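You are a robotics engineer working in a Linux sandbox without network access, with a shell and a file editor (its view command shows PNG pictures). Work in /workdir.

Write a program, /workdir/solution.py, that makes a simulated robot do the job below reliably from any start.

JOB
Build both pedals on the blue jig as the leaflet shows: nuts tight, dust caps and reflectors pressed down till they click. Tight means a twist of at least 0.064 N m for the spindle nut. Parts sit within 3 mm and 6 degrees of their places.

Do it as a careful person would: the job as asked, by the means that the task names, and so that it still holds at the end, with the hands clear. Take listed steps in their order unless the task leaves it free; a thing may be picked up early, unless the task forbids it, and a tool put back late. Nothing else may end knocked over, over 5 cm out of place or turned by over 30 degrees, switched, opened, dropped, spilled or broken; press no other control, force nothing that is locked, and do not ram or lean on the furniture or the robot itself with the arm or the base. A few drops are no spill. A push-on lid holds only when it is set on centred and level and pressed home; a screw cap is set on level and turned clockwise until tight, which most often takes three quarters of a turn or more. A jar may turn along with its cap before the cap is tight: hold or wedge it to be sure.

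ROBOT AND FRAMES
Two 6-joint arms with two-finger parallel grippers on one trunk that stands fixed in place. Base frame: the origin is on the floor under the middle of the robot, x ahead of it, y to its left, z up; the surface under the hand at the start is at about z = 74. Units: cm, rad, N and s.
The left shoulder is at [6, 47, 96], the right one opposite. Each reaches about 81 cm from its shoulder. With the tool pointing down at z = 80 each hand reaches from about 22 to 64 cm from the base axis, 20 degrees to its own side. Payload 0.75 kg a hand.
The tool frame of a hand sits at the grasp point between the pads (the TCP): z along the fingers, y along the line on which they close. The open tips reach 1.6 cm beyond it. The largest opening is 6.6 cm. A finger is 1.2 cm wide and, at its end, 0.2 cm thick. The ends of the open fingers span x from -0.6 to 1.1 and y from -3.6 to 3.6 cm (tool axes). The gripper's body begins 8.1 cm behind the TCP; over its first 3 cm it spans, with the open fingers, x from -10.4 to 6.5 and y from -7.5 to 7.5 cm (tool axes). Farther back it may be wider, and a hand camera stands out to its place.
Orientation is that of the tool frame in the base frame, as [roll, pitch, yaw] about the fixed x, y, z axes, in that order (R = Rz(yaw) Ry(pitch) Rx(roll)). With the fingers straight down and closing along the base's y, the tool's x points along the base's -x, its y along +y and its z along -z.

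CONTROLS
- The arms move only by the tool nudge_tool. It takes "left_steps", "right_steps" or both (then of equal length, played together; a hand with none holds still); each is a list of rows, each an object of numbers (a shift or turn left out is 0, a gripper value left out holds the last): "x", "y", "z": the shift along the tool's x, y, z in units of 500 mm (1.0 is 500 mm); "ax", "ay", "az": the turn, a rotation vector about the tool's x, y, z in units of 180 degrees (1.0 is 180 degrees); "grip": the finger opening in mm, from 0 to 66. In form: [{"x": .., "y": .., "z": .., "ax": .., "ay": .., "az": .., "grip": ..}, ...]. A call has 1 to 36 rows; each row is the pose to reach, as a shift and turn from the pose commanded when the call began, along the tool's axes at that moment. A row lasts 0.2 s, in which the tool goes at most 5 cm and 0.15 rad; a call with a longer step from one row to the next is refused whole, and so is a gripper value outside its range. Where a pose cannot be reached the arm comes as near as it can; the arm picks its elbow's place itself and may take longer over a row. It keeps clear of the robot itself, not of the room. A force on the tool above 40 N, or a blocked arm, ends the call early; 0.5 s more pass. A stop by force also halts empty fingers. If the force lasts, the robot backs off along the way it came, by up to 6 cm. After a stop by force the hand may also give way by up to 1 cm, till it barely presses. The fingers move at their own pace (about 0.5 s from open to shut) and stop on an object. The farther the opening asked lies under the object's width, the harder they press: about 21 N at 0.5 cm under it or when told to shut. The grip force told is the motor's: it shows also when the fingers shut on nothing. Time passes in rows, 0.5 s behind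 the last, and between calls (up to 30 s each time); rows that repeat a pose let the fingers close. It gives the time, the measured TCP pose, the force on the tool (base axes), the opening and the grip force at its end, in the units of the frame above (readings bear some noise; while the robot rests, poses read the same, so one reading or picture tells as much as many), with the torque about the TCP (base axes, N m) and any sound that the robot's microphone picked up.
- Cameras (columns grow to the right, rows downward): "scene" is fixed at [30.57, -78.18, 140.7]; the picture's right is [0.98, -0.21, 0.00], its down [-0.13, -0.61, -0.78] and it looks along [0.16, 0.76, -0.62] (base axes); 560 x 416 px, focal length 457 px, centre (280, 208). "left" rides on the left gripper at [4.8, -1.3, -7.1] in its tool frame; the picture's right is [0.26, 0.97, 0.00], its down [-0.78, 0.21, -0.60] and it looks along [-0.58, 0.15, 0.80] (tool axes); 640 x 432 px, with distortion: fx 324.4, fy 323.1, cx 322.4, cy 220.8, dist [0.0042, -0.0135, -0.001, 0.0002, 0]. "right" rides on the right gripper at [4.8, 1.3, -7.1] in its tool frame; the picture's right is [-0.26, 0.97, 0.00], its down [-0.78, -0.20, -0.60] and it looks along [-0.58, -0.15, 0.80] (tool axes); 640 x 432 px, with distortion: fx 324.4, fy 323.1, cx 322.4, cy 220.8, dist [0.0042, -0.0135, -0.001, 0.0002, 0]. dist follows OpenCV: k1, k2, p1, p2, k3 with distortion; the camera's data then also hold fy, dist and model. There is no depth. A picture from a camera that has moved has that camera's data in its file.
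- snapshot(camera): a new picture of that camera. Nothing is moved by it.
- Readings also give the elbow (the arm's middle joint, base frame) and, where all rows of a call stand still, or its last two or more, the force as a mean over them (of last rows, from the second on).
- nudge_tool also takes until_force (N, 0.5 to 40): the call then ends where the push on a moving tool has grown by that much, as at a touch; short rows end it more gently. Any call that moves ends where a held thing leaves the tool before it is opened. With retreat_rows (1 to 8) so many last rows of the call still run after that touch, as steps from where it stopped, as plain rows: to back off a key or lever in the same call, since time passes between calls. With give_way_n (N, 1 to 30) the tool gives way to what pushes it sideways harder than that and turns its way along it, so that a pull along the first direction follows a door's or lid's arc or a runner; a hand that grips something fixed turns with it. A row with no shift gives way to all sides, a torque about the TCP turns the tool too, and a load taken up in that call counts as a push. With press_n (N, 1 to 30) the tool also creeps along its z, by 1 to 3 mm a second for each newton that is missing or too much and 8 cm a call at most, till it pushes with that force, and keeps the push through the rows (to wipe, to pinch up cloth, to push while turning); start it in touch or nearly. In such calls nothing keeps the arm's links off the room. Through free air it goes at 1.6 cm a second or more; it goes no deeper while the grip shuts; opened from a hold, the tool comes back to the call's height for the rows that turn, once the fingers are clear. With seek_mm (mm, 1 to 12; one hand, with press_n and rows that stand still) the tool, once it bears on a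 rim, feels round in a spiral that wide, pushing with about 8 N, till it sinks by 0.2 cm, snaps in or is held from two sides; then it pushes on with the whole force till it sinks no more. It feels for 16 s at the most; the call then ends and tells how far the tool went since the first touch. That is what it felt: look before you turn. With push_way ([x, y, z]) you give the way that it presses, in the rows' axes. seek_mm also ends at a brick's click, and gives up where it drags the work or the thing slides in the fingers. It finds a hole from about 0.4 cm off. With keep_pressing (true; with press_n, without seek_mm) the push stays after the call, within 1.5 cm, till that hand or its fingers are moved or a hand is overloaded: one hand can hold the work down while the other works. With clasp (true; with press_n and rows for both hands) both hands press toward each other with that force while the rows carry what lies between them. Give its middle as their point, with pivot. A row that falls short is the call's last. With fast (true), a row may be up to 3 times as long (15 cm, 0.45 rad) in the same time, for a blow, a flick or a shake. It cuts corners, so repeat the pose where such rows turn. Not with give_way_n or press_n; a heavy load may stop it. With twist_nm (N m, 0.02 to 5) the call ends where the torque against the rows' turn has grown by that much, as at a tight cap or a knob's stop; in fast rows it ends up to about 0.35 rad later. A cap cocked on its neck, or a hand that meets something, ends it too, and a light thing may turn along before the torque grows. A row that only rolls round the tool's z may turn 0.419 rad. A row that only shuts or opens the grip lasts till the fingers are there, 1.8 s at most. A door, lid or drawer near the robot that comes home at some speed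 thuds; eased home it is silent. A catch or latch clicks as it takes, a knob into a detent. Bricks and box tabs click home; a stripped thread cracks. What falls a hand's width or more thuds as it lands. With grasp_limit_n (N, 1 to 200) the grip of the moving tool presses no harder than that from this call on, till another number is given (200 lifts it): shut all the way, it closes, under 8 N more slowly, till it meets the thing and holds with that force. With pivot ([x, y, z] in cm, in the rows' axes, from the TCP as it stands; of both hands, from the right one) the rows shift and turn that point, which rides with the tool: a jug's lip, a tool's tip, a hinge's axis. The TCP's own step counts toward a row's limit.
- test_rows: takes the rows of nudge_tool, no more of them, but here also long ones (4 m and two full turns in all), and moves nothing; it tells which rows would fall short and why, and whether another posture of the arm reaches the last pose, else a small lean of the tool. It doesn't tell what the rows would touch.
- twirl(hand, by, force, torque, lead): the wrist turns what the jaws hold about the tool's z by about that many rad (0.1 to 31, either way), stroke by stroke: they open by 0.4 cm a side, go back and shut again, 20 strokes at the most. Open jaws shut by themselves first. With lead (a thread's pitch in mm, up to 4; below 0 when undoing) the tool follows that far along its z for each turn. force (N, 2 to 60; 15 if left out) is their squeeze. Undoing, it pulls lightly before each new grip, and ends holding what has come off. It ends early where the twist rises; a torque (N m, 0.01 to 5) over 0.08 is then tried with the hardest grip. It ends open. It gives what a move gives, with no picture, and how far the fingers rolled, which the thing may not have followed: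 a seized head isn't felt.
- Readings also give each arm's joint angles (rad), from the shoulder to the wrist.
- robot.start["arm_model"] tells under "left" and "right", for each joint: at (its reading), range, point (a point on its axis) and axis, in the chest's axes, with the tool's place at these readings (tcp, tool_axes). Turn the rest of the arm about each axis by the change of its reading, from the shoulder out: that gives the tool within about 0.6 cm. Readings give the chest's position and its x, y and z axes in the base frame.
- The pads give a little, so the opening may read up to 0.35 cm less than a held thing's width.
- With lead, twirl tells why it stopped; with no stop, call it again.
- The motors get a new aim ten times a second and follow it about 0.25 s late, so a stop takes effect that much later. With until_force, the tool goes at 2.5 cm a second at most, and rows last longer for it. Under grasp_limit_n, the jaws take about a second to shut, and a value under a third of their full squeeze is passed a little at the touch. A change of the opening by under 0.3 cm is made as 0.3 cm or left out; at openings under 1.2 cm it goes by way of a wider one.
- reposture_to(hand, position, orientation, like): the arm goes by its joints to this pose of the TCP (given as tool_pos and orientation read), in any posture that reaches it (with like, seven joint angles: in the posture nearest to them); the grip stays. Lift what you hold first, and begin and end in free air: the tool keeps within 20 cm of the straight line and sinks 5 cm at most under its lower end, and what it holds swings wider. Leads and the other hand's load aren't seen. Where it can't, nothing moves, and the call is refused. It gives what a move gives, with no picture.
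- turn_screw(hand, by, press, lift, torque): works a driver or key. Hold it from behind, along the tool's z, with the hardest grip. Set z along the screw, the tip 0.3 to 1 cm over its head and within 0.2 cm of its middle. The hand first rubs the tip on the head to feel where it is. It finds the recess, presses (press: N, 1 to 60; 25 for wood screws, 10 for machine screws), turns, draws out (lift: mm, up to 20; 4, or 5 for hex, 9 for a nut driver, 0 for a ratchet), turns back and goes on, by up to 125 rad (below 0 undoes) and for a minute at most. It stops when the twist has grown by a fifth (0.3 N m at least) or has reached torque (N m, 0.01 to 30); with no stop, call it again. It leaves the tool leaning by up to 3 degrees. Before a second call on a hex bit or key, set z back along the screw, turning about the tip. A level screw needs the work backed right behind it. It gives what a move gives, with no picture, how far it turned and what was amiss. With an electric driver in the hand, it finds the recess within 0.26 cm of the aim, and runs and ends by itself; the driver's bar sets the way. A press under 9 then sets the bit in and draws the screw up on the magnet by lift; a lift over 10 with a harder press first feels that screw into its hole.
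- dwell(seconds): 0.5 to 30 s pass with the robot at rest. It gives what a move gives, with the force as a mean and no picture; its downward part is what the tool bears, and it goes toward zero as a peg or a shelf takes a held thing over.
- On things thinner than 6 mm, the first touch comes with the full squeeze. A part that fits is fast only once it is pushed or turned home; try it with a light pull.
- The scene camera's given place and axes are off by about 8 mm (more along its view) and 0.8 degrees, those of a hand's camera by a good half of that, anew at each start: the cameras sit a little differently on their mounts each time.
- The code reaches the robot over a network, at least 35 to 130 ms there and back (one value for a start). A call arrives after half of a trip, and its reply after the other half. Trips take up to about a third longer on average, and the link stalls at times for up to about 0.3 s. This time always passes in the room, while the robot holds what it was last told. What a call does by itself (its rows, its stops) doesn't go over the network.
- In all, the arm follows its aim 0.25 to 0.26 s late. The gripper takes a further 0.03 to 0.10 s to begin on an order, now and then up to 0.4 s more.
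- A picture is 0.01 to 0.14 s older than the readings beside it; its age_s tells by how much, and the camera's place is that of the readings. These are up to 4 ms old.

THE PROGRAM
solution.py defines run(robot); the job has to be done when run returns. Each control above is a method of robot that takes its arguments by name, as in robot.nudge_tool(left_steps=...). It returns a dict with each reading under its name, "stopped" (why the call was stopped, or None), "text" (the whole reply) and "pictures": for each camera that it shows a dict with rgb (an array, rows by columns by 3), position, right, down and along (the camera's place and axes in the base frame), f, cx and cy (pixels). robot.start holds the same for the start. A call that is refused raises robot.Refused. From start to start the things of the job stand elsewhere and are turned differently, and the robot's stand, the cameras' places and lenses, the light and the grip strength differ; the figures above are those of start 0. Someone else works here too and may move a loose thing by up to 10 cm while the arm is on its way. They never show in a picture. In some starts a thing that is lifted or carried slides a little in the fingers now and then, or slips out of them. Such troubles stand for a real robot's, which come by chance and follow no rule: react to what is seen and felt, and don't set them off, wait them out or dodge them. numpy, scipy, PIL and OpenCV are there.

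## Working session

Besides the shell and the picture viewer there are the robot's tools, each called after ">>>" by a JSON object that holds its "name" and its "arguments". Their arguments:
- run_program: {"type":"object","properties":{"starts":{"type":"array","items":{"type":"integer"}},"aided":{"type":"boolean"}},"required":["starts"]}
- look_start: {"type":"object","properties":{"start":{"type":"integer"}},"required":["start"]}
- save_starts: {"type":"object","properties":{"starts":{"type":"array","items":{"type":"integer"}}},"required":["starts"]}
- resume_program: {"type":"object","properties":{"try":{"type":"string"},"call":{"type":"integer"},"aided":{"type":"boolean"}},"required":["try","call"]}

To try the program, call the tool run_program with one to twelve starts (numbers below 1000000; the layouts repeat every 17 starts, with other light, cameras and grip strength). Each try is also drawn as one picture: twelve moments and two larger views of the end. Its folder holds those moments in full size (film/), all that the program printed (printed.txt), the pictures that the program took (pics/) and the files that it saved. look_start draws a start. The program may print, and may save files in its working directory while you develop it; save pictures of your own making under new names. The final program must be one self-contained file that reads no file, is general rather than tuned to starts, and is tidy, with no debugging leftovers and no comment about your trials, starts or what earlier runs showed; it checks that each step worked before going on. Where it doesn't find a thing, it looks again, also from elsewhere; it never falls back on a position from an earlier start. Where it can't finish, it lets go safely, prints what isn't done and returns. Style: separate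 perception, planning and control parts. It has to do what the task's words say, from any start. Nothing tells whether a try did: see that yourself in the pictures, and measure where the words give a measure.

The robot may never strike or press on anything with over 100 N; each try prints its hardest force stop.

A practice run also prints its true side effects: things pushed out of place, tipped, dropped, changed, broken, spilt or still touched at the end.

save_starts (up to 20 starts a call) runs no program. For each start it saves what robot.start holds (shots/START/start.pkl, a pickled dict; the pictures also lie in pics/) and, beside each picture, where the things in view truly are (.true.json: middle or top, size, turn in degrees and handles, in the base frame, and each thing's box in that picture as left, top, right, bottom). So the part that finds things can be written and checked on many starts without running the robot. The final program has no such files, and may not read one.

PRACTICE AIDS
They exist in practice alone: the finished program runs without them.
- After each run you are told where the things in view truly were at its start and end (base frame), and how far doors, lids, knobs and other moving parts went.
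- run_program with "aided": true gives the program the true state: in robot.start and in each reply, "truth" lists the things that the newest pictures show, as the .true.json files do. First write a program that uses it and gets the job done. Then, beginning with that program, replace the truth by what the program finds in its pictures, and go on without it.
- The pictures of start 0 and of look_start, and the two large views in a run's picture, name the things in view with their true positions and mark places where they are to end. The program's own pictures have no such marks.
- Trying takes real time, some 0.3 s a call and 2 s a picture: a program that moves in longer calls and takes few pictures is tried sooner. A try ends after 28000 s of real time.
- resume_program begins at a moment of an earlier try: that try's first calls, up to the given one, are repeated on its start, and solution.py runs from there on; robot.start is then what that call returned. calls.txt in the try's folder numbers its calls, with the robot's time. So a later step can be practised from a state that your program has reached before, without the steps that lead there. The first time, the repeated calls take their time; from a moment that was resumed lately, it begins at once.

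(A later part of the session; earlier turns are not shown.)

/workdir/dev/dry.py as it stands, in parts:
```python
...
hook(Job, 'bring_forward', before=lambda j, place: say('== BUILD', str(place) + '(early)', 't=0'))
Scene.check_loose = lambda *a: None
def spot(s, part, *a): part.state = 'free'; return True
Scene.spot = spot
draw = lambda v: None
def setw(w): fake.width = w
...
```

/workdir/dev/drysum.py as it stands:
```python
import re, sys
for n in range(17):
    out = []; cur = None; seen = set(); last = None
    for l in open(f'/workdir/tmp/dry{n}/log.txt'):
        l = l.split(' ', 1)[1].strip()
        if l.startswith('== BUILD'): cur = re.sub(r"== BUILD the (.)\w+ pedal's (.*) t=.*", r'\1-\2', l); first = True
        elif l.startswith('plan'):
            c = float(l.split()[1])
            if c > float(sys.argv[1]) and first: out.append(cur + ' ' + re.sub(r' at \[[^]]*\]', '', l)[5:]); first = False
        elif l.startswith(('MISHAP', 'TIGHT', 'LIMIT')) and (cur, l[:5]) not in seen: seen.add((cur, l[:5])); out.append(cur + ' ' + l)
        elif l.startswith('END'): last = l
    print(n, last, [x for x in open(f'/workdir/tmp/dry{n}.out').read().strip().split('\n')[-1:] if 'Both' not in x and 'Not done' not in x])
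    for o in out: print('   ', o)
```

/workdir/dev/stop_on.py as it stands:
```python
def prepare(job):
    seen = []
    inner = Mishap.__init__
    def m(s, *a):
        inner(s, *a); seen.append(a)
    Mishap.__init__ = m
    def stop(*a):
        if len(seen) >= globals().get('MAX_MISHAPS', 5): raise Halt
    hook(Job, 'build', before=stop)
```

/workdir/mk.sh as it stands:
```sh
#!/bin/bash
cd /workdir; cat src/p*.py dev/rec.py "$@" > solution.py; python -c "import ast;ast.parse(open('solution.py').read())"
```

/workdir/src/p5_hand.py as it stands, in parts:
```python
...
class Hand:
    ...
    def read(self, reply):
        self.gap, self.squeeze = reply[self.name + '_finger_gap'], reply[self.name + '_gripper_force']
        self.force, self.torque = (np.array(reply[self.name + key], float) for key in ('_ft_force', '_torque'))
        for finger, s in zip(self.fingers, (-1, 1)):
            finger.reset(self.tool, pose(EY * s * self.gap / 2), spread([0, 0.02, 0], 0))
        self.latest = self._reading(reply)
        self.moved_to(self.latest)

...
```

```bash
cd /workdir; python - <<'EOF'
s=open('dev/dry.py').read()
s=s.replace("Scene.check_loose = lambda *a: None","Scene.check_loose = lambda *a: None\nScene.confirms = staticmethod(lambda *a: True)\nPlace.clicked = False\nDummy.presence = lambda *a: 1")
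open('dev/dry.py','w').write(s)
EOF
export OMP_NUM_THREADS=1; time (seq 0 16 | xargs -P2 -I{} sh -c 'python dev/dry.py {} > tmp/dry{}.out 2>&1'); python dev/drysum.py 14; tail -n 2 tmp/dry3.out
```

```text
0 END t=812 cpu=20 []
1 END t=827 cpu=25 []
    r-cap(early) 33.0 left REST pt [0.  0.  1.5] skew 0 way 0 az -41 lean -46 -> az 20 lean 44
2 END t=821 cpu=37 []
    l-cap(early) 24.5 left REST pt [0.  0.  1.1] skew 0 way 1 az -40 lean 47 -> az -80 lean 47
3 END t=799 cpu=19 []
4 END t=824 cpu=21 []
5 END t=810 cpu=29 []
    r-cap 19.9 right REST pt [0.  0.  1.1] skew 0 way 0 az 79 lean 47 -> az 60 lean -43
6 END t=905 cpu=72 []
    r-cap 25.2 right REST pt [0.  0.  1.1] skew 0 way 0 az 109 lean 43 -> az 80 lean 43
7 END t=852 cpu=32 []
    r-cap(early) 21.8 left REST pt [0.  0.  1.1] skew 0 way 0 az -21 lean -40 -> az -130 lean -40
8 END t=805 cpu=19 []
9 END t=783 cpu=27 []
10 END t=848 cpu=23 []
11 END t=835 cpu=26 []
12 END t=852 cpu=35 []
    r-cap(early) 23.2 right REST pt [0.  0.  1.5] skew 0 way 0 az 27 lean -44 -> az 85 lean -44
13 END t=820 cpu=28 []
    l-cap 19.7 left REST pt [0.  0.  1.1] skew 0 way 0 az 10 lean 47 -> az -120 lean -43
14 END t=857 cpu=30 []
15 END t=797 cpu=23 []
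16 END t=857 cpu=38 []
    l-cap 22.3 left REST pt [0.  0.  1.1] skew 0 way 0 az -63 lean 47 -> az 60 lean -43
Both pedals are built.
real	4m31.934s
user	8m20.039s
sys	0m4.976s
```

```bash
cd /workdir; sed -i "s/'MAX_MISHAPS', 5/'MAX_MISHAPS', 8/" dev/stop_on.py; ./mk.sh dev/stop_on.py
```

```text
(no output)
```

>>> {"name": "run_program", "arguments": {"starts": [100,101,102,103,104,105,106,107,108,109,110,111]}}

```text
start 100: the simulator could not run this start; take another

start 101: the simulator could not run this start; take another

start 102: the program ran to its end; ended at 2787 s after 1724 calls; force stops 0; side effects: none; picture: runs/041_start102/film.png
truly, at the start (base frame, cm): pedal spindle middle [50.8, 17.9, 81.7], turned -96.0 degrees; dust seal middle [35.7, 19.4, 76.4], turned -96.0 degrees; inner bearing middle [36.3, 25.1, 76.5], turned -96.0 degrees; pedal body middle [55.4, 38.2, 79.8], turned -166.0 degrees; outer bearing middle [36.8, 30.9, 76.5], turned -96.0 degrees; spindle washer middle [37.4, 36.7, 76.4], turned -96.0 degrees; pedal spindle middle [64.0, -16.2, 81.7], turned -88.0 degrees; dust seal middle [48.8, -16.8, 76.4], turned -88.0 degrees; inner bearing middle [49.0, -22.6, 76.5], turned -88.0 degrees; pedal body middle [43.6, -5.1, 78.4], turned 61.0 degrees; spindle washer middle [49.4, -34.2, 76.4], turned -88.0 degrees; spindle nut middle [42.9, 18.7, 76.6], turned -96.0 degrees; dust cap middle [45.2, 44.1, 75.0], turned 4.0 degrees; pedal reflector middle [44.0, 30.4, 78.5], turned -96.0 degrees; pedal reflector middle [44.6, 36.2, 78.5], turned -96.0 degrees; spindle nut middle [56.0, -16.6, 76.6], turned -88.0 degrees
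truly, at the end (base frame, cm): pedal body middle [54.1, 7.8, 82.2], turned 88.0 degrees; pedal body middle [54.1, -5.8, 82.2], turned 88.0 degrees; dust cap middle [54.1, 7.8, 87.3], turned 73.0 degrees; pedal reflector middle [54.2, 12.1, 83.4], turned -92.0 degrees; pedal reflector middle [53.9, 3.5, 83.4], turned -92.0 degrees; dust cap middle [54.1, -5.8, 87.3], turned -24.0 degrees; pedal reflector middle [54.2, -1.5, 83.3], turned -92.0 degrees; pedal reflector middle [53.9, -10.1, 83.4], turned -92.0 degrees; pedal parts board middle [44.3, 27.4, 76.2], turned -95.0 degrees
Both pedals are built.

start 103: the simulator could not run this start; take another

start 104: the simulator could not run this start; take another

start 105: the simulator could not run this start; take another

start 106: the simulator could not run this start; take another

start 107: the program ran to its end; ended at 2430 s after 1473 calls; force stops 0; side effects: none; picture: runs/041_start107/film.png
truly, at the start (base frame, cm): pedal spindle middle [65.3, 20.9, 81.7], turned -91.0 degrees; dust seal middle [50.1, 21.1, 76.4], turned -91.0 degrees; inner bearing middle [50.1, 26.9, 76.5], turned -91.0 degrees; pedal body middle [66.8, 38.7, 79.8], turned 150.0 degrees; outer bearing middle [50.2, 32.7, 76.5], turned -91.0 degrees; spindle washer middle [50.2, 38.5, 76.4], turned -91.0 degrees; pedal spindle middle [50.1, -15.8, 81.7], turned -96.0 degrees; dust seal middle [35.0, -14.2, 76.4], turned -96.0 degrees; inner bearing middle [34.4, -20.0, 76.5], turned -96.0 degrees; pedal body middle [38.5, -42.7, 75.1], turned -179.0 degrees; outer bearing middle [33.8, -25.7, 76.5], turned -96.0 degrees; spindle washer middle [33.2, -31.5, 76.4], turned -96.0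 degrees; spindle nut middle [57.3, 21.0, 76.6], turned -91.0 degrees; dust cap middle [40.3, 27.4, 75.0], turned -63.0 degrees; pedal reflector middle [57.4, 32.8, 78.5], turned -91.0 degrees; pedal reflector middle [57.4, 38.6, 78.5], turned -91.0 degrees
truly, at the end (base frame, cm): pedal body middle [54.1, 7.8, 82.2], turned 90.0 degrees; pedal spindle middle [54.0, -5.8, 81.5], turned -89.0 degrees; pedal body middle [54.0, -5.9, 82.2], turned -91.0 degrees; dust cap middle [54.1, 7.8, 87.3], turned 43.0 degrees; pedal reflector middle [54.0, 3.5, 83.4], turned -90.0 degrees; pedal reflector middle [54.1, 12.1, 83.3], turned -90.0 degrees; dust cap middle [54.0, -5.9, 87.3], turned 84.0 degrees; pedal reflector middle [54.1, -1.6, 83.5], turned -91.0 degrees; pedal reflector middle [53.9, -10.2, 83.3], turned -91.0 degrees; pedal parts board middle [42.1, -23.6, 76.2], turned -96.0 degrees
Both pedals are built.

start 108: the simulator could not run this start; take another

start 109: the program ran to its end; ended at 2565 s after 1511 calls; force stops 0; side effects: none; picture: runs/041_start109/film.png
truly, at the start (base frame, cm): pedal spindle middle [63.8, 16.9, 81.7], turned -97.0 degrees; dust seal middle [48.7, 18.7, 76.4], turned -97.0 degrees; inner bearing middle [49.4, 24.5, 76.5], turned -97.0 degrees; pedal body middle [50.5, 46.3, 78.4], turned -74.0 degrees; outer bearing middle [50.1, 30.3, 76.5], turned -97.0 degrees; spindle washer middle [50.8, 36.0, 76.4], turned -97.0 degrees; pedal spindle middle [65.9, -14.3, 81.7], turned -91.0 degrees; dust seal middle [50.7, -14.1, 76.4], turned -91.0 degrees; inner bearing middle [50.6, -19.9, 76.5], turned -91.0 degrees; pedal body middle [55.3, -40.2, 78.4], turned 56.0 degrees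; outer bearing middle [50.5, -25.7, 76.5], turned -91.0 degrees; spindle washer middle [50.5, -31.5, 76.4], turned -91.0 degrees; spindle nut middle [55.9, 17.9, 76.6], turned -97.0 degrees; dust cap middle [40.9, 16.4, 75.0], turned -35.0 degrees; pedal reflector middle [57.3, 29.6, 78.5], turned -97.0 degrees; pedal reflector middle [58.0, 35.4, 78.5], turned -97.0 degrees
truly, at the end (base frame, cm): pedal body middle [54.1, 7.7, 82.2], turned -89.0 degrees; pedal body middle [54.0, -5.8, 82.2], turned 89.0 degrees; dust cap middle [54.1, 7.7, 87.3], turned -83.0 degrees; pedal reflector middle [54.1, 3.5, 83.3], turned -89.0 degrees; pedal reflector middle [54.0, 12.0, 83.4], turned -89.0 degrees; dust cap middle [54.0, -5.8, 87.3], turned 120.0 degrees; pedal reflector middle [54.1, -1.5, 83.3], turned -91.0 degrees; pedal reflector middle [54.0, -10.1, 83.3], turned -91.0 degrees
Both pedals are built.

start 110: the program ran to its end; ended at 4739 s after 3231 calls; force stops 0; side effects: none; picture: runs/041_start110/film.png
truly, at the start (base frame, cm): pedal spindle middle [50.4, 10.6, 81.7], turned -89.0 degrees; dust seal middle [35.2, 10.5, 76.4], turned -89.0 degrees; inner bearing middle [35.2, 16.3, 76.5], turned -89.0 degrees; pedal body middle [46.0, 31.8, 79.8], turned 174.0 degrees; outer bearing middle [35.1, 22.1, 76.5], turned -89.0 degrees; spindle washer middle [35.1, 27.9, 76.4], turned -89.0 degrees; pedal spindle middle [55.4, -26.5, 81.7], turned -96.0 degrees; dust seal middle [40.3, -24.9, 76.4], turned -96.0 degrees; inner bearing middle [39.7, -30.7, 76.5], turned -96.0 degrees; pedal body middle [56.0, -53.3, 78.4], turned 166.0 degrees; outer bearing middle [39.0, -36.4, 76.5], turned -96.0 degrees; spindle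 washer middle [38.4, -42.2, 76.4], turned -96.0 degrees; spindle nut middle [42.4, 10.5, 76.6], turned -89.0 degrees; dust cap middle [45.4, -1.0, 75.0], turned -67.0 degrees; pedal reflector middle [42.3, 22.3, 78.5], turned -89.0 degrees; pedal reflector middle [42.3, 28.1, 78.5], turned -89.0 degrees
truly, at the end (base frame, cm): pedal body middle [54.1, -2.2, 82.2], turned -92.0 degrees; pedal spindle middle [54.0, -15.8, 81.5], turned -92.0 degrees; dust seal middle [54.0, -15.9, 77.6], turned 36.0 degrees; pedal body middle [54.0, -15.8, 82.2], turned -93.0 degrees; dust cap middle [54.1, -2.2, 87.3], turned -89.0 degrees; pedal reflector middle [53.9, -6.5, 83.3], turned -92.0 degrees; pedal reflector middle [54.2, 2.1, 83.3], turned 88.0 degrees; dust cap middle [54.0, -15.8, 87.3], turned 98.0 degrees; pedal reflector middle [53.8, -20.1, 83.3], turned -93.0 degrees; pedal parts board middle [47.1, -34.6, 76.2], turned -96.0 degrees
Not done: bringing a body in line with the jig.

start 111: the program ran to its end; ended at 2299 s after 1293 calls; force stops 0; side effects: none; picture: runs/041_start111/film.png
truly, at the start (base frame, cm): pedal spindle middle [62.6, 19.7, 81.7], turned -79.0 degrees; dust seal middle [47.7, 16.8, 76.4], turned -79.0 degrees; inner bearing middle [46.6, 22.5, 76.5], turned -79.0 degrees; pedal body middle [71.0, 23.5, 78.4], turned -94.0 degrees; outer bearing middle [45.5, 28.2, 76.5], turned -79.0 degrees; spindle washer middle [44.4, 33.9, 76.4], turned -79.0 degrees; pedal spindle middle [61.8, -21.0, 81.7], turned -95.0 degrees; dust seal middle [46.7, -19.8, 76.4], turned -95.0 degrees; inner bearing middle [46.2, -25.5, 76.5], turned -95.0 degrees; pedal body middle [63.4, -8.4, 78.4], turned -120.0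 degrees; spindle washer middle [45.2, -37.1, 76.4], turned -95.0 degrees; spindle nut middle [54.7, 18.1, 76.6], turned -79.0 degrees; dust cap middle [50.4, 11.3, 75.4], turned 107.0 degrees; pedal reflector middle [52.5, 29.7, 78.5], turned -79.0 degrees; pedal reflector middle [51.4, 35.4, 78.5], turned -79.0 degrees; spindle nut middle [53.9, -20.4, 76.6], turned -95.0 degrees
truly, at the end (base frame, cm): pedal spindle middle [54.0, 7.8, 81.5], turned -93.0 degrees; pedal body middle [54.0, 7.8, 82.2], turned -90.0 degrees; outer bearing middle [54.0, 7.8, 86.4], turned 156.0 degrees; spindle washer middle [54.0, 7.8, 86.7], turned -143.0 degrees; pedal body middle [54.1, -5.8, 82.2], turned 89.0 degrees; spindle nut middle [54.0, 7.8, 87.2], turned -34.0 degrees; dust cap middle [52.5, 14.0, 76.4], turned 38.0 degrees; pedal reflector middle [52.8, 29.6, 78.5], turned -79.0 degrees; pedal reflector middle [51.7, 35.2, 78.5], turned -79.0 degrees; dust cap middle [54.1, -5.8, 87.3], turned -39.0 degrees; pedal reflector middle [54.1, -1.5, 83.4], turned -91.0 degrees; pedal parts board middle [53.8, -29.2, 76.2], turned -95.0 degrees; pedal parts board middle [54.2, 26.8, 76.2], turned -79.0 degrees
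Not done: the left pedal's cap, the left pedal's reflector, the left pedal's reflector.
```

```bash
cd /workdir; ls -d runs/041*; for d in runs/041*; do echo "== $d: $(ls $d | tr '\n' ' ')"; [ -f $d/log.txt ] && grep -E "MISHAP|STOP|END|Traceback|reach" $d/log.txt | cut -c1-160 | head -40; done; python dev/st.py 041
```

```text
runs/041_start100
runs/041_start101
runs/041_start102
runs/041_start103
runs/041_start104
runs/041_start105
runs/041_start106
runs/041_start107
runs/041_start108
runs/041_start109
runs/041_start110
runs/041_start111
== runs/041_start100: calls.pkl log.txt pics printed.txt solution.py v 
== runs/041_start101: calls.pkl log.txt pics printed.txt solution.py v 
== runs/041_start102: calls.pkl calls.txt ck film film.png log.txt pics printed.txt solution.py v 
#411 MISHAP the body does not turn as it should
#481 MISHAP the body does not turn as it should
#551 MISHAP the body does not turn as it should
#1723 END t=2782 cpu=452
== runs/041_start103: calls.pkl log.txt pics printed.txt solution.py v 
== runs/041_start104: calls.pkl log.txt pics printed.txt solution.py 
== runs/041_start105: calls.pkl log.txt pics printed.txt solution.py 
== runs/041_start106: calls.pkl log.txt pics printed.txt solution.py v 
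== runs/041_start107: calls.pkl calls.txt ck film film.png log.txt pics printed.txt solution.py v 
#1472 END t=2424 cpu=368
== runs/041_start108: calls.pkl log.txt pics printed.txt solution.py 
== runs/041_start109: calls.pkl calls.txt ck film film.png log.txt pics printed.txt solution.py v 
#513 MISHAP the outer bearing is not in its place
#554 MISHAP the outer bearing was not found
#1510 END t=2560 cpu=450
== runs/041_start110: calls.pkl calls.txt ck film film.png log.txt pics printed.txt solution.py v 
#272 STOP stopped in row 11 (left hand): the held thing left the tool; the commanded pose is now the measured one
#273 MISHAP the body has left the fingers
#818 STOP stopped in row 2 (right hand): the held thing left the tool; the commanded pose is now the measured one
#819 MISHAP the right arm was stopped
#1464 STOP stopped in row 1 (right hand): the held thing left the tool; the commanded pose is now the measured one
#1531 STOP stopped in row 2 (right hand): the held thing left the tool; the commanded pose is now the measured one
#1532 STOP stopped (right hand): the held thing left the tool; the commanded pose is now the measured one
#1532 MISHAP the right arm was stopped
#2862 MISHAP the body does not turn as it should
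#2934 MISHAP the body does not turn as it should
#3008 MISHAP the body does not turn as it should
#3086 MISHAP the body does not turn as it should
#3158 MISHAP the body does not turn as it should
#3230 MISHAP the body does not turn as it should
#3230 END t=4734 cpu=609
== runs/041_start111: calls.pkl calls.txt ck film film.png log.txt pics printed.txt solution.py v 
#1076 MISHAP the cap is not in its place
#1090 MISHAP no grasp takes the cap to its place
#1090 MISHAP no grasp takes the cap to its place
#1090 MISHAP no grasp takes the cap to its place
#1090 MISHAP no grasp takes the cap to its place
#1090 MISHAP no grasp takes the cap to its place
#1292 END t=2293 cpu=590Traceback (most recent call last):
  File "/workdir/dev/st.py", line 5, in <module>
    clock = {int(l.split()[0]): float(l.split()[1]) for l in open(d + '/calls.txt') if l[0].isdigit()}; clock[0] = 0
                                                             ~~~~^^^^^^^^^^^^^^^^^^
FileNotFoundError: [Errno 2] No such file or directory: '/workdir/runs/041_start100/calls.txt'
```

```bash
cd /workdir; for n in 100 101 103 104 105 106 108; do d=runs/041_start$n; echo "== $n: $(ls $d/pics | wc -l) pics; $(tail -n 1 $d/log.txt | cut -c1-80); $(cat $d/printed.txt | tail -n 3 | cut -c1-200)"; stat -c '%y %n' $d/solution.py $d/calls.pkl | cut -c12-19,36-; done; for n in 102 107 109 110 111; do stat -c '%y %n' runs/041_start$n/{solution.py,calls.pkl} | cut -c12-19,36-; done; df -h /workdir /tmp | cat; free -g | head -2; du -sh runs
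```

```text
== 100: 30 pics; #27 spot True body free [38.4 32.7 75.2] tilt 91 yaw -64 ['leafl 0.88/38']; 
05:59:14 runs/041_start100/solution.py
06:00:10 runs/041_start100/calls.pkl
== 101: 30 pics; #27 spot True body free [37.  48.8 78.4] tilt 0 yaw 29 ['body 0.80/390']; 
05:59:12 runs/041_start101/solution.py
06:00:05 runs/041_start101/calls.pkl
== 103: 30 pics; #27 spot True body free [39.1 30.3 78.4] tilt 0 yaw -2 ['leafl 0.90/67']; 
05:59:15 runs/041_start103/solution.py
06:00:12 runs/041_start103/calls.pkl
== 104: 30 pics; ; 
05:59:47 runs/041_start104/solution.py
06:00:36 runs/041_start104/calls.pkl
== 105: 30 pics; ; 
05:59:35 runs/041_start105/solution.py
06:00:24 runs/041_start105/calls.pkl
== 106: 30 pics; #27 spot True cap free [ 38.2 -36.6  75. ] tilt 0 yaw -1 ['cap 0.87/24']; 
05:59:12 runs/041_start106/solution.py
06:00:06 runs/041_start106/calls.pkl
== 108: 30 pics; ; 
05:59:48 runs/041_start108/solution.py
06:00:38 runs/041_start108/calls.pkl
06:00:17 runs/041_start102/solution.py
07:40:11 runs/041_start102/calls.pkl
06:00:17 runs/041_start107/solution.py
07:32:54 runs/041_start107/calls.pkl
06:00:06 runs/041_start109/solution.py
07:36:22 runs/041_start109/calls.pkl
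05:59:48 runs/041_start110/solution.py
09:02:59 runs/041_start110/calls.pkl
06:00:16 runs/041_start111/solution.py
07:33:08 runs/041_start111/calls.pkl
Filesystem      Size  Used Avail Use% Mounted on
/dev/vda        252G  5.7G   76G   7% /
/dev/vda        252G  5.7G   76G   7% /
               total        used        free      shared  buff/cache   available
Mem:               3           0           2           0           0           3
3.0G	runs
```

```bash
cd /workdir; cat dev/lg.py | head -30; python dev/lg.py 041_start102 335 420 | cut -c1-170 | head -90
```

```text
"""lg.py RUN [from to] [-v]: the log, without looks unless -v"""
import sys, glob, re
a = [x for x in sys.argv[1:] if x[0] != '-']; run = sorted(glob.glob(f'/workdir/runs/{a[0]}' + ('' if 'start' in a[0] else '*')))[-1]
lo, hi = (int(a[1]), int(a[2])) if len(a) > 2 else (0, 1e9); lastplan = None
for l in open(run + '/log.txt'):
    m = re.match(r'#(\d+) (.*)', l)
    if not m: print(l.rstrip()[:150]); continue
    n, t = int(m[1]), m[2]
    if not lo <= n <= hi or t.startswith('PRINT Mishap'): continue
    if '-v' not in sys.argv and t.startswith(('  look', '  track', '  settled', ' sunk', 'INSPECT', 'PICK', 'INSERT')): continue
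    if '-s' in sys.argv and t.startswith(('  ', ' feel', 'plan', 'spot T', ' push', 'heard', 'SWEEP', 'PRESS', 'TIGHTEN')): continue
    if t.startswith('plan'):
        k = re.sub(r'plan [\d.]+| at \[[^]]*\]', '', t)
        if k == lastplan: continue
        lastplan = k
    t = re.sub(r'array\(|\)', '', t); t = re.sub(r'\[ +', '[', re.sub(r'(?<=\S)  +', ' ', t)); print(n, t[:170])
336  feel [-0.17 0.44] h 2.59 up 0.02 F [0.5 -0.3 0.9]
338   grip 3.04 gap 3.01 N 0.1 Fz 0.7 tz 0.09
340 SWEEP left
342   grip 0 gap 0.0 N 23.8 Fz -1.0 tz -0.06
347 swept by -10 body built [54. 7.8 82.3] tilt 0 yaw -87
347 SWEEP left
349   grip 0 gap 0.0 N 24.3 Fz -1.9 tz 0.01
354 swept by -3 body built [54. 7.8 82.3] tilt 0 yaw -87
354 SWEEP left
356   grip 0 gap 0.0 N 24.5 Fz -0.9 tz -0.11
361 swept by -3 body built [54. 7.8 82.3] tilt 0 yaw -87
361 SWEEP left
363   grip 0 gap 0.0 N 24.1 Fz -1.1 tz -0.07
369 swept by -3 body built [54. 7.8 82.3] tilt 0 yaw -87
369 SWEEP left
371   grip 0 gap 0.0 N 24.5 Fz -1.5 tz -0.06
376 swept by -3 body built [54. 7.8 82.2] tilt 0 yaw -87
376 SWEEP left
378   grip 0 gap 0.0 N 24.2 Fz -1.1 tz -0.07
383 swept by -3 body built [54. 7.8 82.2] tilt 0 yaw -87
383 SWEEP left
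385   grip 0 gap 0.0 N 24.2 Fz -1.2 tz -0.07
390 swept by -3 body built [54. 7.8 82.2] tilt 0 yaw -87
390 SWEEP left
392   grip 0 gap 0.0 N 24.1 Fz -1.6 tz -0.09
397 swept by -3 body built [54. 7.9 82.2] tilt 0 yaw -87
397 SWEEP left
399   grip 0 gap 0.0 N 24.3 Fz -2.6 tz -0.09
404 swept by -3 body built [54. 7.9 82.2] tilt 0 yaw -87
404 SWEEP left
406   grip 0 gap 0.0 N 24.4 Fz -1.9 tz -0.07
411 swept by -3 body built [54. 7.9 82.2] tilt 0 yaw -87
411 MISHAP the body does not turn as it should
411 == BUILD the left pedal's body t=678 cpu=168
411 SWEEP left
413   grip 0 gap 0.0 N 24.2 Fz -1.2 tz -0.12
418 swept by -3 body built [54. 7.9 82.2] tilt 0 yaw -87
418 SWEEP left
420   grip 0 gap 0.0 N 24.4 Fz -1.4 tz -0.11
```

```bash
cd /workdir; python dev/lg.py 041_start110 255 300 | cut -c1-170 | head -30; grep -n "== BUILD\|TIGHTEN" runs/041_start110/log.txt | cut -d: -f2- | sed -n 12,40p | cut -c1-90; cat dev/tg.py
```

```text
255 spot True body free [45.8 32. 79.8] tilt 1 yaw -6 ['body 0.80/468']
255 plan 3.1 left final pt [0. 0. 8.] skew 10 way 0 az 4 lean 40 at [45.7 31.9 84. ] -> az -50 lean 40 at [53.6 -2.1 86.9]
269   grip 0 gap 2.04 N 25.7 Fz 2.6 tz -0.07
271 plan 2.5 left final pt [0. 0. 8.] skew 10 way 0 az 3 lean 40 at [45.8 31.7 86.7] -> az -56 lean 41 at [53.6 -2.1 86.8]
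272 STOP stopped in row 11 (left hand: the held thing left the tool; the commanded pose is now the measured one
272 heard thud
273 MISHAP the body has left the fingers
273 == BUILD the left pedal's body t=459 cpu=134
273 FIND body lost [47. 28.6 106.6] tilt 3 yaw -4
275 spot True body free [46. 30.9 79.8] tilt 0 yaw 5 ['body 0.82/426']
275 plan 2.6 left final pt [0. 0. 8.] skew 10 way 0 az 15 lean 47 at [45.9 30.9 84. ] -> az -60 lean 47 at [53.7 -2.1 86.9]
277 spot True body free [45.8 30.8 79.8] tilt 1 yaw 5 ['body 0.71/463']
277 plan 2.5 left final pt [0. 0. 8.] skew 10 way 0 az 15 lean 46 at [45.8 30.8 84. ] -> az -70 lean 47 at [53.7 -2. 86.9]
289   grip 0 gap 2.09 N 26.2 Fz 0.9 tz -0.08
291 plan 2.4 left final pt [0. 0. 8.] skew 10 way 0 az 15 lean 45 at [45.7 30.8 86. ] -> az -60 lean 46 at [53.7 -2. 87.2]
297  feel [-0.6 1.68] h 12.59 up 0.00 F [5.2 -4.4 -0.8]
300  feel [5.19 -4.25] h 12.22 up 0.00 F [0.2 0. 9.8]
#438 == BUILD the left pedal's washer t=736 cpu=196
#472 == BUILD the right pedal's washer t=790 cpu=208
#508 == BUILD the left pedal's nut t=852 cpu=221
#545 TIGHTEN right
#821 == BUILD the left pedal's nut t=1317 cpu=250
#821 TIGHTEN right
#1534 == BUILD the left pedal's nut t=2230 cpu=287
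#1534 TIGHTEN right
#2173 == BUILD the right pedal's nut t=3041 cpu=314
#2209 TIGHTEN right
#2488 == BUILD the left pedal's cap t=3487 cpu=337
#2532 == BUILD the right pedal's cap t=3558 cpu=351
#2573 == BUILD the left pedal's reflector t=3626 cpu=365
#2624 == BUILD the left pedal's reflector t=3712 cpu=378
#2678 == BUILD the right pedal's reflector t=3799 cpu=392
#2722 == BUILD the right pedal's reflector t=3863 cpu=402
"""tg.py RUN: strokes, compact: start angle, grip gap, end twist, end gap, result"""
import sys, glob, re
for d in sorted(glob.glob(f'/workdir/runs/{sys.argv[1]}*')):
    out, tw, g = [], [], None
    for l in open(d + '/log.txt'):
        m = re.match(r'#(\d+) +(.*)', l)
        if not m: continue
        t = m[2].split()
        if t[0] == 'TIGHTEN': out.append('\n%s #%s %s:' % (d[-7:], m[1], t[1]))
        if t[0] == 'twist': tw.append((float(t[1]), float(t[3]), float(t[7])))
        if t[0] == 'stroke':
            full = t[1] != 'free' or max(x[0] for x in tw) > 0.04
            out.append(('\n   #%s %s from %s z%.2f ' % (m[1], t[1], t[3], tw[0][2]) + ' '.join('%d/%d' % (x[0] * 1000, x[1] * 100) for x in tw) + '\n  ') if full else '.' if len(tw) < 3 else ',')
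            tw = []
    print(re.sub(r'\n  \n', '\n', ''.join(out)))
```

```bash
cd /workdir; python dev/tg.py 041_start110 | cut -c1-200 | head -120
```

```text
tart110 #545 right:...................................,,,
tart110 #821 right:,,,,,,,,,,,,,
   #978 free from 12 z89.29 -110/140 -190/134 -120/126 48/127 20/132 40/134
  ,,,,,,,,,,,,,,,,,,,,,,,,,,,,,,,,
   #1313 lost from 12 z90.09 -160/0
  ,,,,,,,,,,,,,
   #1465 lost from 12 z89.83 -170/0
  ,,,,,
tart110 #1534 right:,,,,,,,,,,,,,,,,,,,,,,,,,,,,,,,,,,,,,,,,,,,,,,,,,,,,
   #2069 lost from 12 z89.85 -220/0
  ,,,,,,,,
   #2171 tight from 12 z89.29 -200/141 -180/136 -120/122 108/125
tart110 #2209 right:.................................,,
   #2486 tight from 12 z89.38 -50/123 -40/123 30/123 40/123 92/123
  
```

```bash
cd /workdir; python dev/lg.py 041_start110 745 1010 -v | grep -v "look\|stroke" | cut -c1-100 | awk '{printf "%s | ", $0} /grip 2.3/ {print ""}' | sed -E 's/ +/ /g; s/F \[[^]]*\]//g; s/N [0-9.]+ //g; s/Fz -?[0-9.]+ //g; s/track body//; s/body built//; s/twist //g' | cut -c1-330 | head -40
```

```text
745 grip 0 gap 1.34 tz -0.03 | 745 -0.075 gap 1.34 z 89.17 | 746 0.005 gap 1.22 z 88.76 | 747 grip 2.3 gap 2.32 tz 0.05 | 
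749 settled [0.39 1.35 0.94]  | 750 grip 0 gap 1.34 tz 0.0 | 750 -0.050 gap 1.34 z 89.37 | 751 -0.020 gap 1.32 z 88.91 | 752 grip 2.3 gap 2.32 tz 0.06 | 
753  0.81/715  [53.8 -2.1 82.2] tilt 0 yaw -140 | 755 settled [0.68 1.03 0.8 ]  | 756 grip 0 gap 1.39 tz 0.04 | 756 -0.005 gap 1.39 z 89.34 | 757 -0.025 gap 1.39 z 88.90 | 758 grip 2.3 gap 2.3 tz -0.05 | 
763 settled [-0.42 -0.56 -2.89]  | 764 grip 0 gap 1.4 tz -0.05 | 764 -0.090 gap 1.4 z 89.08 | 765 0.010 gap 1.25 z 88.78 | 766 grip 2.3 gap 2.35 tz 0.04 | 
770 settled [-0.69 0.57 -0.92]  | 771 grip 0 gap 1.36 tz -0.02 | 771 -0.065 gap 1.36 z 89.12 | 772 0.015 gap 1.22 z 88.78 | 773 grip 2.3 gap 2.32 tz -0.02 | 
776 settled [0.72 0.38 -0.33]  | 777 grip 0 gap 1.33 tz 0.05 | 777 0.000 gap 1.33 z 89.25 | 778 -0.030 gap 1.22 z 89.19 | 779 -0.020 gap 1.22 z 89.09 | 780 0.010 gap 1.22 z 88.95 | 781 -0.020 gap 1.22 z 88.82 | 782 grip 2.3 gap 2.32 tz 0.07 | 
783  0.80/708  [53.8 -2.1 82.2] tilt 0 yaw -145 | 788 settled [-0.67 -0.4 -1.06]  | 789 grip 0 gap 1.33 tz 0.01 | 789 -0.035 gap 1.33 z 89.32 | 790 -0.015 gap 1.23 z 89.28 | 791 -0.005 gap 1.22 z 89.12 | 792 0.005 gap 1.22 z 88.95 | 793 0.015 gap 1.22 z 88.84 | 794 grip 2.3 gap 2.32 tz -0.07 | 
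796 settled [0.24 1.42 0.69]  | 797 grip 0 gap 1.33 tz 0.0 | 797 -0.050 gap 1.33 z 89.30 | 798 -0.010 gap 1.27 z 89.27 | 799 -0.030 gap 1.2 z 89.12 | 800 -0.010 gap 1.2 z 88.99 | 801 -0.030 gap 1.2 z 88.87 | 802 grip 2.3 gap 2.31 tz 0.0 | 
807 settled [-0.52 -1.55 -3.87]  | 808 grip 0 gap 1.22 tz -0.01 | 808 -0.055 gap 1.22 z 88.94 | 810 0.025 gap 1.22 z 88.90 | 815 0.037 gap 1.22 z 88.83 | 817 0.035 gap 1.22 z 88.73 | 818 STOP stopped in row 2 (right hand: the held thing left the tool; the commanded pose is now the m | 819 MISHAP the right arm was stopped | 820 g
821 == BUILD the left pedal's nut t=1317 cpu=250 | 821 TIGHTEN right | 823  0.75/318  [53.8 -2.1 82.2] tilt 0 yaw -147 | 825 track body 0.66/311 body built [53.8 -2.1 82.2] tilt 0 yaw -148 | 828 settled [-0.59 0.53 0.2 ]  | 829 grip 0 gap 1.34 tz -0.03 | 829 0.000 gap 1.34 z 89.37 | 830 0.000 gap 1.22 z 89.27 | 831 0.000 gap 1.2
839 settled [0.01 -0.02 -0.48]  | 840 grip 0 gap 1.39 tz -0.02 | 840 0.000 gap 1.39 z 89.47 | 841 0.000 gap 1.34 z 89.36 | 842 0.000 gap 1.25 z 89.17 | 843 0.000 gap 1.29 z 89.02 | 844 0.000 gap 1.36 z 88.83 | 845 grip 2.3 gap 2.37 tz 0.05 | 
849 settled [0.29 0.49 -0.29]  | 850 grip 0 gap 1.4 tz 0.03 | 850 0.000 gap 1.4 z 89.25 | 851 0.000 gap 1.36 z 89.17 | 852 0.000 gap 1.25 z 89.00 | 853 0.000 gap 1.29 z 88.87 | 854 0.000 gap 1.36 z 88.72 | 855 grip 2.3 gap 2.37 tz 0.04 | 
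859 settled [-0.77 0.73 -0.59]  | 860 grip 0 gap 1.4 tz -0.04 | 860 0.000 gap 1.4 z 89.31 | 861 0.000 gap 1.36 z 89.23 | 862 0.000 gap 1.25 z 89.07 | 863 0.000 gap 1.29 z 88.91 | 864 0.000 gap 1.37 z 88.72 | 865 grip 2.3 gap 2.37 tz 0.07 | 
866  0.37/374  [53.8 -2.1 82.2] tilt 0 yaw -148 | 866 track body 0.54/515 body built [53.8 -2.1 82.2] tilt 0 yaw -173 | 871 settled [-0.22 -0.57 -1.21]  | 872 grip 0 gap 1.4 tz 0.01 | 872 0.000 gap 1.4 z 89.24 | 873 0.000 gap 1.36 z 89.12 | 874 0.000 gap 1.25 z 89.02 | 875 0.000 gap 1.27 z 88.88 | 876 0.000 gap 1.36 z 88.73 | 87
882 settled [0.21 0.86 1.39]  | 883 grip 0 gap 1.4 tz 0.05 | 883 -0.120 gap 1.4 z 89.33 | 884 -0.150 gap 1.36 z 89.23 | 885 -0.120 gap 1.25 z 89.06 | 886 0.000 gap 1.29 z 88.91 | 887 0.020 gap 1.37 z 88.75 | 888 grip 2.3 gap 2.37 tz 0.06 | 
892 settled [-0.03 -0.03 0.21]  | 893 grip 0 gap 1.4 tz -0.01 | 893 -0.185 gap 1.4 z 89.30 | 894 -0.145 gap 1.36 z 89.19 | 895 -0.135 gap 1.25 z 89.03 | 896 0.035 gap 1.27 z 88.89 | 897 -0.035 gap 1.36 z 88.74 | 898 grip 2.3 gap 2.37 tz 0.02 | 
903 settled [2.26 1.21 2.68]  | 904 grip 0 gap 1.39 tz 0.01 | 904 -0.160 gap 1.39 z 89.42 | 905 -0.160 gap 1.34 z 89.33 | 906 -0.110 gap 1.25 z 89.14 | 908 0.030 gap 1.27 z 88.97 | 909 0.000 gap 1.34 z 88.83 | 910 grip 2.3 gap 2.35 tz -0.09 | 
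911  0.10/313  [53.8 -2.1 82.2] tilt 0 yaw -148 | 911 track body 0.58/288 body built [53.8 -2.1 82.2] tilt 0 yaw 173 | 915 settled [-0.19 -0.45 -0.16]  | 916 grip 0 gap 1.4 tz 0.01 | 916 -0.160 gap 1.4 z 89.36 | 917 -0.140 gap 1.34 z 89.25 | 918 -0.150 gap 1.26 z 89.01 | 919 0.010 gap 1.29 z 88.87 | 920 -0.010 gap 1.36 z 88.75 |
925 settled [0.06 0.4 0.91]  | 926 grip 0 gap 1.39 tz -0.05 | 926 -0.220 gap 1.39 z 89.50 | 927 -0.170 gap 1.34 z 89.34 | 928 -0.150 gap 1.25 z 89.17 | 930 0.035 gap 1.27 z 89.03 | 931 0.020 gap 1.36 z 88.83 | 932 grip 2.3 gap 2.37 tz 0.01 | 
935 settled [-0.04 -0.24 -0.38]  | 936 grip 0 gap 1.41 tz 0.03 | 936 -0.140 gap 1.41 z 89.33 | 937 -0.180 gap 1.34 z 89.19 | 938 -0.110 gap 1.25 z 89.02 | 941 0.037 gap 1.27 z 88.88 | 942 -0.030 gap 1.36 z 88.75 | 943 grip 2.3 gap 2.37 tz -0.01 | 
948 settled [-0.08 0.29 -0.98]  | 949 grip 0 gap 1.41 tz 0.03 | 949 -0.140 gap 1.41 z 89.15 | 950 -0.130 gap 1.39 z 89.11 | 951 -0.140 gap 1.26 z 88.99 | 952 0.030 gap 1.29 z 88.83 | 953 0.020 gap 1.36 z 88.72 | 954 grip 2.3 gap 2.37 tz 0.02 | 
955  0.64/384  [53.8 -2.1 82.2] tilt 0 yaw -179 | 958 settled [-0.89 0.07 -0.39]  | 959 grip 0 gap 1.39 tz 0.04 | 959 -0.130 gap 1.39 z 89.35 | 960 -0.180 gap 1.34 z 89.20 | 961 -0.150 gap 1.25 z 89.06 | 962 0.040 gap 1.27 z 88.93 | 963 0.010 gap 1.36 z 88.74 | 964 grip 2.3 gap 2.35 tz 0.02 | 
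968 settled [-0.61 -0.42 -0.43]  | 969 grip 0 gap 1.4 tz 0.06 | 969 -0.110 gap 1.4 z 89.29 | 970 -0.190 gap 1.34 z 89.17 | 971 -0.120 gap 1.26 z 89.00 | 976 0.048 gap 1.27 z 88.85 | 977 0.020 gap 1.32 z 88.78 | 978 0.040 gap 1.34 z 88.71 | 979 grip 2.3 gap 2.35 tz 0.01 | 
984 settled [1.15 0.64 1.67]  | 985 grip 0 gap 1.39 tz -0.03 | 985 -0.205 gap 1.39 z 89.44 | 986 -0.175 gap 1.34 z 89.36 | 987 -0.125 gap 1.25 z 89.19 | 988 0.025 gap 1.27 z 89.05 | 989 0.005 gap 1.36 z 88.86 | 990 grip 2.3 gap 2.35 tz -0.07 | 
993 settled [-0.46 -0.55 -0.81]  | 994 grip 0 gap 1.4 tz 0.03 | 994 -0.150 gap 1.4 z 89.26 | 995 -0.150 gap 1.36 z 89.12 | 996 -0.160 gap 1.25 z 89.01 | 997 0.030 gap 1.27 z 88.85 | 998 0.010 gap 1.34 z 88.72 | 999 grip 2.3 gap 2.35 tz -0.02 | 
1000  0.59/346  [53.8 -2.1 82.2] tilt 0 yaw 162 | 1005 settled [-0.36 0.04 -0.64]  | 1006 grip 0 gap 1.4 tz 0.0 | 1006 -0.180 gap 1.4 z 89.19 | 1007 -0.210 gap 1.36 z 89.11 | 1008 -0.140 gap 1.25 z 89.01 | 1009 0.000 gap 1.27 z 88.86 | 1010 0.020 gap 1.34 z 88.72 | 
```

```bash
cd /workdir; python dev/lg.py 041_start109 495 575 -v | grep -v "look right *$\|look left *$" | cut -c1-150 | head -60; echo; python dev/lg.py 041_start111 1045 1095 -v | cut -c1-150 | head -60
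```

```text
495   settled [-0.27 -0.43 0.55] F [2. 1.2 -2.5]
496   grip 0 gap 1.44 N 23.1 Fz 0.3 tz 0.09
498   track outer bearing 0.95/152 ([-0.1 , -0.01, 1.56], [-145.22, 68.76, -42.69]
498   look right tray 0.92/335
498 plan 0.4 right final pt [0. 0. 0.25] skew 0 way 0 az -50 lean -33 at [50.1 -25.2 80.7] -> az 19 lean -33 at [53.3 -6.2 88.7]
498 INSERT right
500   track outer bearing 0.89/143 ([-0.12, 0.01, 1.57], [-144.84, 68.84, -42.84]
500   track body 0.73/108 body built [54.1 -5.9 82.2] tilt 0 yaw 89
500   look right jig 0.87/692 tray 0.87/101 tray 0.78/97
502   track outer bearing 0.90/144 ([-0.13, 0.01, 1.57], [-144.74, 68.8 , -42.93]
502   look right jig 0.86/793 tray 0.88/99 tray 0.83/98
504   track outer bearing 0.92/148 ([-0.13, 0.01, 1.57], [-144.71, 68.75, -43.01]
504   track body 0.70/100 body built [54.1 -5.9 82.2] tilt 0 yaw 89
504   look right jig 0.87/683 tray 0.86/100 tray 0.78/104
504  feel [0.99 0.16] h 13.10 up 0.00 F [-0.8 0.1 0.3]
506  sunk to 11.94 F [3.6 3.7 -1.9]
507   track outer bearing 0.95/140 ([-0.13, 0.01, 1.57], [-144.58, 68.89, -42.96]
507   track body 0.75/174 body built [54.1 -5.9 82.2] tilt 0 yaw 89
507   look right jig 0.88/605 tray 0.84/94 tray 0.82/100
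507  feel [0.05 0.21] h 11.93 up 0.03 F [3.6 3.7 -1.9]
509   grip 2.62 gap 2.65 N 0.1 Fz -0.8 tz 0.02
511   track body 0.82/323 body built [54.1 -5.9 82.2] tilt 0 yaw 89
511   look right jig 0.85/828 tray 0.95/91 tray 0.83/92
513   track body 0.82/396 body built [54.1 -5.9 82.2] tilt 0 yaw 89
513   look right jig 0.82/707 tray 0.94/106 tray 0.81/85
513 MISHAP the outer bearing is not in its place
513 == BUILD the right pedal's outer bearing t=853 cpu=213
517   track body 0.75/605 body built [54.1 -5.9 82.2] tilt 0 yaw 89
517   look left jig 0.61/421 tray 0.93/396
520   track body 0.72/606 body built [54.1 -5.9 82.2] tilt 0 yaw 89
520   look right jig 0.77/632 tray 0.96/118 tray 0.97/212
520 FIND outer bearing lost [54.1 -6. 86.3] tilt 0 yaw 70
522   look right jig 0.79/831 tray 0.89/112 tray 0.97/137
522 spot False outer bearing lost [54.1 -6. 86.3] tilt 0 yaw 70 ['outer 0.19/62']
525   look right jig 0.70/831 tray 0.95/74 tray 0.90/191
525 spot False outer bearing lost [54.1 -6. 86.3] tilt 0 yaw 70 ['tray 0.90/191']
528   look left jig 0.76/1337 tray 0.91/274
528 spot False outer bearing lost [54.1 -6. 86.3] tilt 0 yaw 70 ['outer 0.00/15']
531   look left tray 0.93/277
533   look left jig 0.72/115 tray 0.88/275
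535   look left jig 0.83/669 tray 0.90/88 tray 0.91/37
537   look left jig 0.72/979 tray 0.90/131 tray 0.92/325
539   look left jig 0.78/671 tray 0.92/414 tray 0.89/24
541   look left tray 0.90/285
544   look right tray 0.94/289
546   look right jig 0.83/312 tray 0.95/308
548   look right jig 0.86/693 tray 0.96/84 tray 0.92/36
550   look right jig 0.79/975 tray 0.91/194 tray 0.94/237
552   look right jig 0.79/779 tray 0.86/19 tray 0.91/450
554   look right jig 0.85/283 tray 0.70/7 tray 0.93/347
554 spot False outer bearing lost [54.1 -6. 86.3] tilt 0 yaw 70 ['tray 0.93/347']
554 MISHAP the outer bearing was not found
554 == BUILD the right pedal's outer bearing t=972 cpu=237
558   track body 0.74/616 body built [54.1 -5.9 82.2] tilt 0 yaw 89
558   look left jig 0.61/412 tray 0.94/389
558 == BUILD the left pedal's washer t=993 cpu=239
558 plan 0.4 left final pt [0. 0. 0.1] skew 0 way 0 az 63 lean -33 at [50.7 35.3 77.3] -> az -60 lean -33 at [53.7 8.3 88.7]
558 INSPECT left
560   look left tray 0.92/503
560   track washer 0.85/58 washer free [51.1 36. 76.4] tilt 0 yaw -8

1046   look left jig 0.48/954 tray 0.83/180 tray 0.81/52
1046   track cap 0.91/77 cap free [50.2 11.3 75.4] tilt 21 yaw -4
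1049   settled [0.14 0.17 1.37] F [-1.5 1.8 2.9]
1050   look left jig 0.43/903 tray 0.98/178 tray 0.57/45
1050   track cap 0.91/88 cap free [50.1 11.4 75.4] tilt 20 yaw -5
1056   settled [-0.36 0.08 -0.63] F [0.6 0.1 -3. ]
1057   grip 0 gap 2.5 N 23.1 Fz -0.2 tz -0.01
1059   track cap 0.89/130 ([0.83, -0.01, 2.04], [-90.01, -129.69, 19.93]
1059   look left jig 0.47/768 tray 0.97/154
1059 plan 3.7 left final pt [0. 0. 1.1] skew 0 way 0 az -58 lean 41 at [49.9 11.6 79.3] -> az -39 lean 26 at [53.7 7.7 88.7]
1059 INSERT left
1061   track cap 0.82/127 ([0.81, -0.02, 2.06], [-89.66, -129.78, 19.52]
1061   track body 0.77/541 body built [53.8 7.6 82.2] tilt 0 yaw 62
1061   look left jig 0.35/524 tray 0.96/81 tray 0.87/20
1063   track cap 0.75/126 ([0.81, -0.02, 2.07], [-89.44, -129.86, 19.39]
1063   look left jig 0.52/1151 tray 0.96/78 tray 0.88/21
1065   track cap 0.75/125 ([0.81, -0.02, 2.07], [-89.36, -129.78, 19.43]
1065   track body 0.69/653 body built [53.8 7.6 82.2] tilt 0 yaw 62
1065   look left jig 0.36/506 tray 0.96/80 tray 0.86/18
1065  feel [2.1 1. ] h 13.22 up -0.03 F [0.3 0.2 1.6]
1069  sunk to 11.50 F [1.7 -1.2 7.5]
1070   track cap 0.94/119 ([0.83, -0.02, 2.07], [-88.75, -128.99, 20.36]
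1070   track body 0.63/686 body built [53.9 7.5 82.2] tilt 1 yaw 62
1070   look left jig 0.35/436 tray 0.98/143 tray 0.84/16
1070  feel [-0.4 -0.58] h 11.56 up -0.03 F [1.7 -1.2 7.5]
1072 heard thud
1072   grip 3.58 gap 3.59 N 0.1 Fz -1.3 tz 0.03
1074   track body 0.82/534 body built [53.8 7.6 82.2] tilt 0 yaw 63
1074   look left jig 0.39/468 tray 0.98/138 tray 0.91/31
1076   track body 0.86/453 body built [53.8 7.6 82.2] tilt 0 yaw 63
1076   look left jig 0.36/481 tray 0.98/127 tray 0.93/37
1076 MISHAP the cap is not in its place
1076 == BUILD the left pedal's cap t=1836 cpu=307
1078   track body 0.74/538 body built [53.8 7.6 82.2] tilt 0 yaw 63
1078   look left jig 0.61/554 tray 0.88/125 tray 0.95/54
1081   track body 0.78/491 body built [53.8 7.6 82.2] tilt 0 yaw 63
1081   look right jig 0.72/541 tray 0.90/327
1081 FIND cap lost [53.9 7.6 87.7] tilt 0 yaw 30
1084   look left jig 0.72/676 tray 0.89/144 tray 0.90/27
1084 spot False cap lost [53.9 7.6 87.7] tilt 0 yaw 30 ['tray 0.90/27']
1087   look right jig 0.65/1075 tray 0.90/250
1087 spot False cap lost [53.9 7.6 87.7] tilt 0 yaw 30 ['tray 0.90/250']
1090   look left jig 0.75/986 tray 0.92/240 tray 0.91/55
1090 spot True cap free [52.5 13.2 75. ] tilt 180 yaw 180 ['cap 0.69/51']
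1090 MISHAP no grasp takes the cap to its place
1090 == BUILD the left pedal's cap t=1895 cpu=354
1090 MISHAP no grasp takes the cap to its place
1090 == BUILD the left pedal's cap t=1895 cpu=392
1090 MISHAP no grasp takes the cap to its place
1090 == BUILD the left pedal's cap t=1895 cpu=433
1090 MISHAP no grasp takes the cap to its place
1090 == BUILD the left pedal's cap t=1895 cpu=482
1090 MISHAP no grasp takes the cap to its place
1090 == BUILD the right pedal's cap t=1895 cpu=522
1090 plan 0.7 right final pt [0. 0. 1.1] skew 0 way 0 az 10 lean -33 at [41.6 2. 75.8] -> az 20 lean -33 at [53.2 -6.1 88.4]
1091 INSPECT right
1093   look right tray 0.95/60
1093 spot True cap free [42.2 2. 75. ] tilt 1 yaw 2 ['cap 0.92/103']
1093 plan 0.7 right final pt [0. 0. 1.1] skew 0 way 0 az 12 lean -34 at [41.6 1.9 75.8] -> az 20 lean -33 at [53.2 -6.1 88.4]
1093 PICK right
```

```bash
cd /workdir; cat dev/vs.py | head -20; python dev/lg.py 041_start111 1035 1046 -v | cut -c1-170; python dev/vs.py 041_start111 3 1 1046 r1050 1059 1065 1070 1090
```

```text
"""vs.py RUN cols scale [S/][r]N[:x,y,w,h] ...   (S/ switches to another start; 'r' = no overlay; N snaps to the nearest earlier picture)"""
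import sys, cv2, numpy as np, glob, os
if os.path.exists('/workdir/tmp/a.png'): os.remove('/workdir/tmp/a.png')
run = sorted(glob.glob(f'/workdir/runs/{sys.argv[1]}' + ('' if 'start' in sys.argv[1] else '*')))[-1]; cols, sc = int(sys.argv[2]), float(sys.argv[3]); ims = []; crop = None
for a in sys.argv[4:]:
    if '/' in a: s, a = a.split('/'); run = run.split('_start')[0] + '_start' + s
    n, *c = a.split(':'); crop = list(map(int, c[0].split(','))) if c and c[0] else None if c else crop
    k = max(int(os.path.basename(f)[:-4]) for f in glob.glob(run + '/v/*.npy') if int(os.path.basename(f)[:-4]) <= int(n.lstrip('r')))
    im = cv2.imread(f"{run}/v/{k}.jpg"); im = ((im / 255.) ** .72 * 255).astype(np.uint8); x, y, w, h = crop or (0, 0, 640, 432)
    im = cv2.resize(im[y:y + h, x:x + w], None, fx=sc, fy=sc, interpolation=cv2.INTER_CUBIC if sc > 1 else cv2.INTER_AREA)
    if n[0] != 'r':
        for p in np.load(f'{run}/v/{k}.npy'): cv2.circle(im, tuple((((p - [x, y] + .5) * sc - .5) * 16).clip(-9e4, 9e4).astype(int).tolist()), 10 if sc > 1 else 6, (0, 255, 255), -1, cv2.LINE_AA, 4)
    cv2.putText(im, str(k), (3, 13), 0, .45, (0, 0, 255), 1, 16); ims.append(im)
h, w = max(i.shape[0] for i in ims), max(i.shape[1] for i in ims)
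W = np.zeros((h * ((len(ims) + cols - 1) // cols), w * cols, 3), np.uint8)
for j, im in enumerate(ims): W[j // cols * h:j // cols * h + im.shape[0], j % cols * w:j % cols * w + im.shape[1]] = im
cv2.imwrite('/workdir/tmp/a.png', W)
1036   twist 0.086 gap 1.23 Fz 0.3 z 89.02
1037  stroke tight from 12 n 35
1038   grip 2.3 gap 2.34 N 0.2 Fz -0.1 tz 0.01
1039 == BUILD the left pedal's cap t=1755 cpu=279
1039 plan 25.1 left REST pt [0. 0. 1.1] skew 0 way 0 az -78 lean -40 at [50.1 11.8 75.9] -> az -100 lean 50 at [48.1 48.5 75.9]
1040 INSPECT left
1042   look left jig 0.57/352 tray 0.98/178
1042 spot True cap free [50.2 11.2 75.5] tilt 21 yaw -6 ['cap 0.73/101']
1042 plan 7.1 left final pt [0. 0. 1.1] skew 0 way 0 az -63 lean 42 at [49.9 11.6 76.6] -> az -40 lean 26 at [53.7 7.7 88.7]
1042 PICK left
1044   look left jig 0.52/901 tray 0.86/178 tray 0.80/64
1044   track cap 0.92/73 cap free [50.2 11.4 75.5] tilt 21 yaw -4
1046   look left jig 0.48/954 tray 0.83/180 tray 0.81/52
1046   track cap 0.91/77 cap free [50.2 11.3 75.4] tilt 21 yaw -4
```

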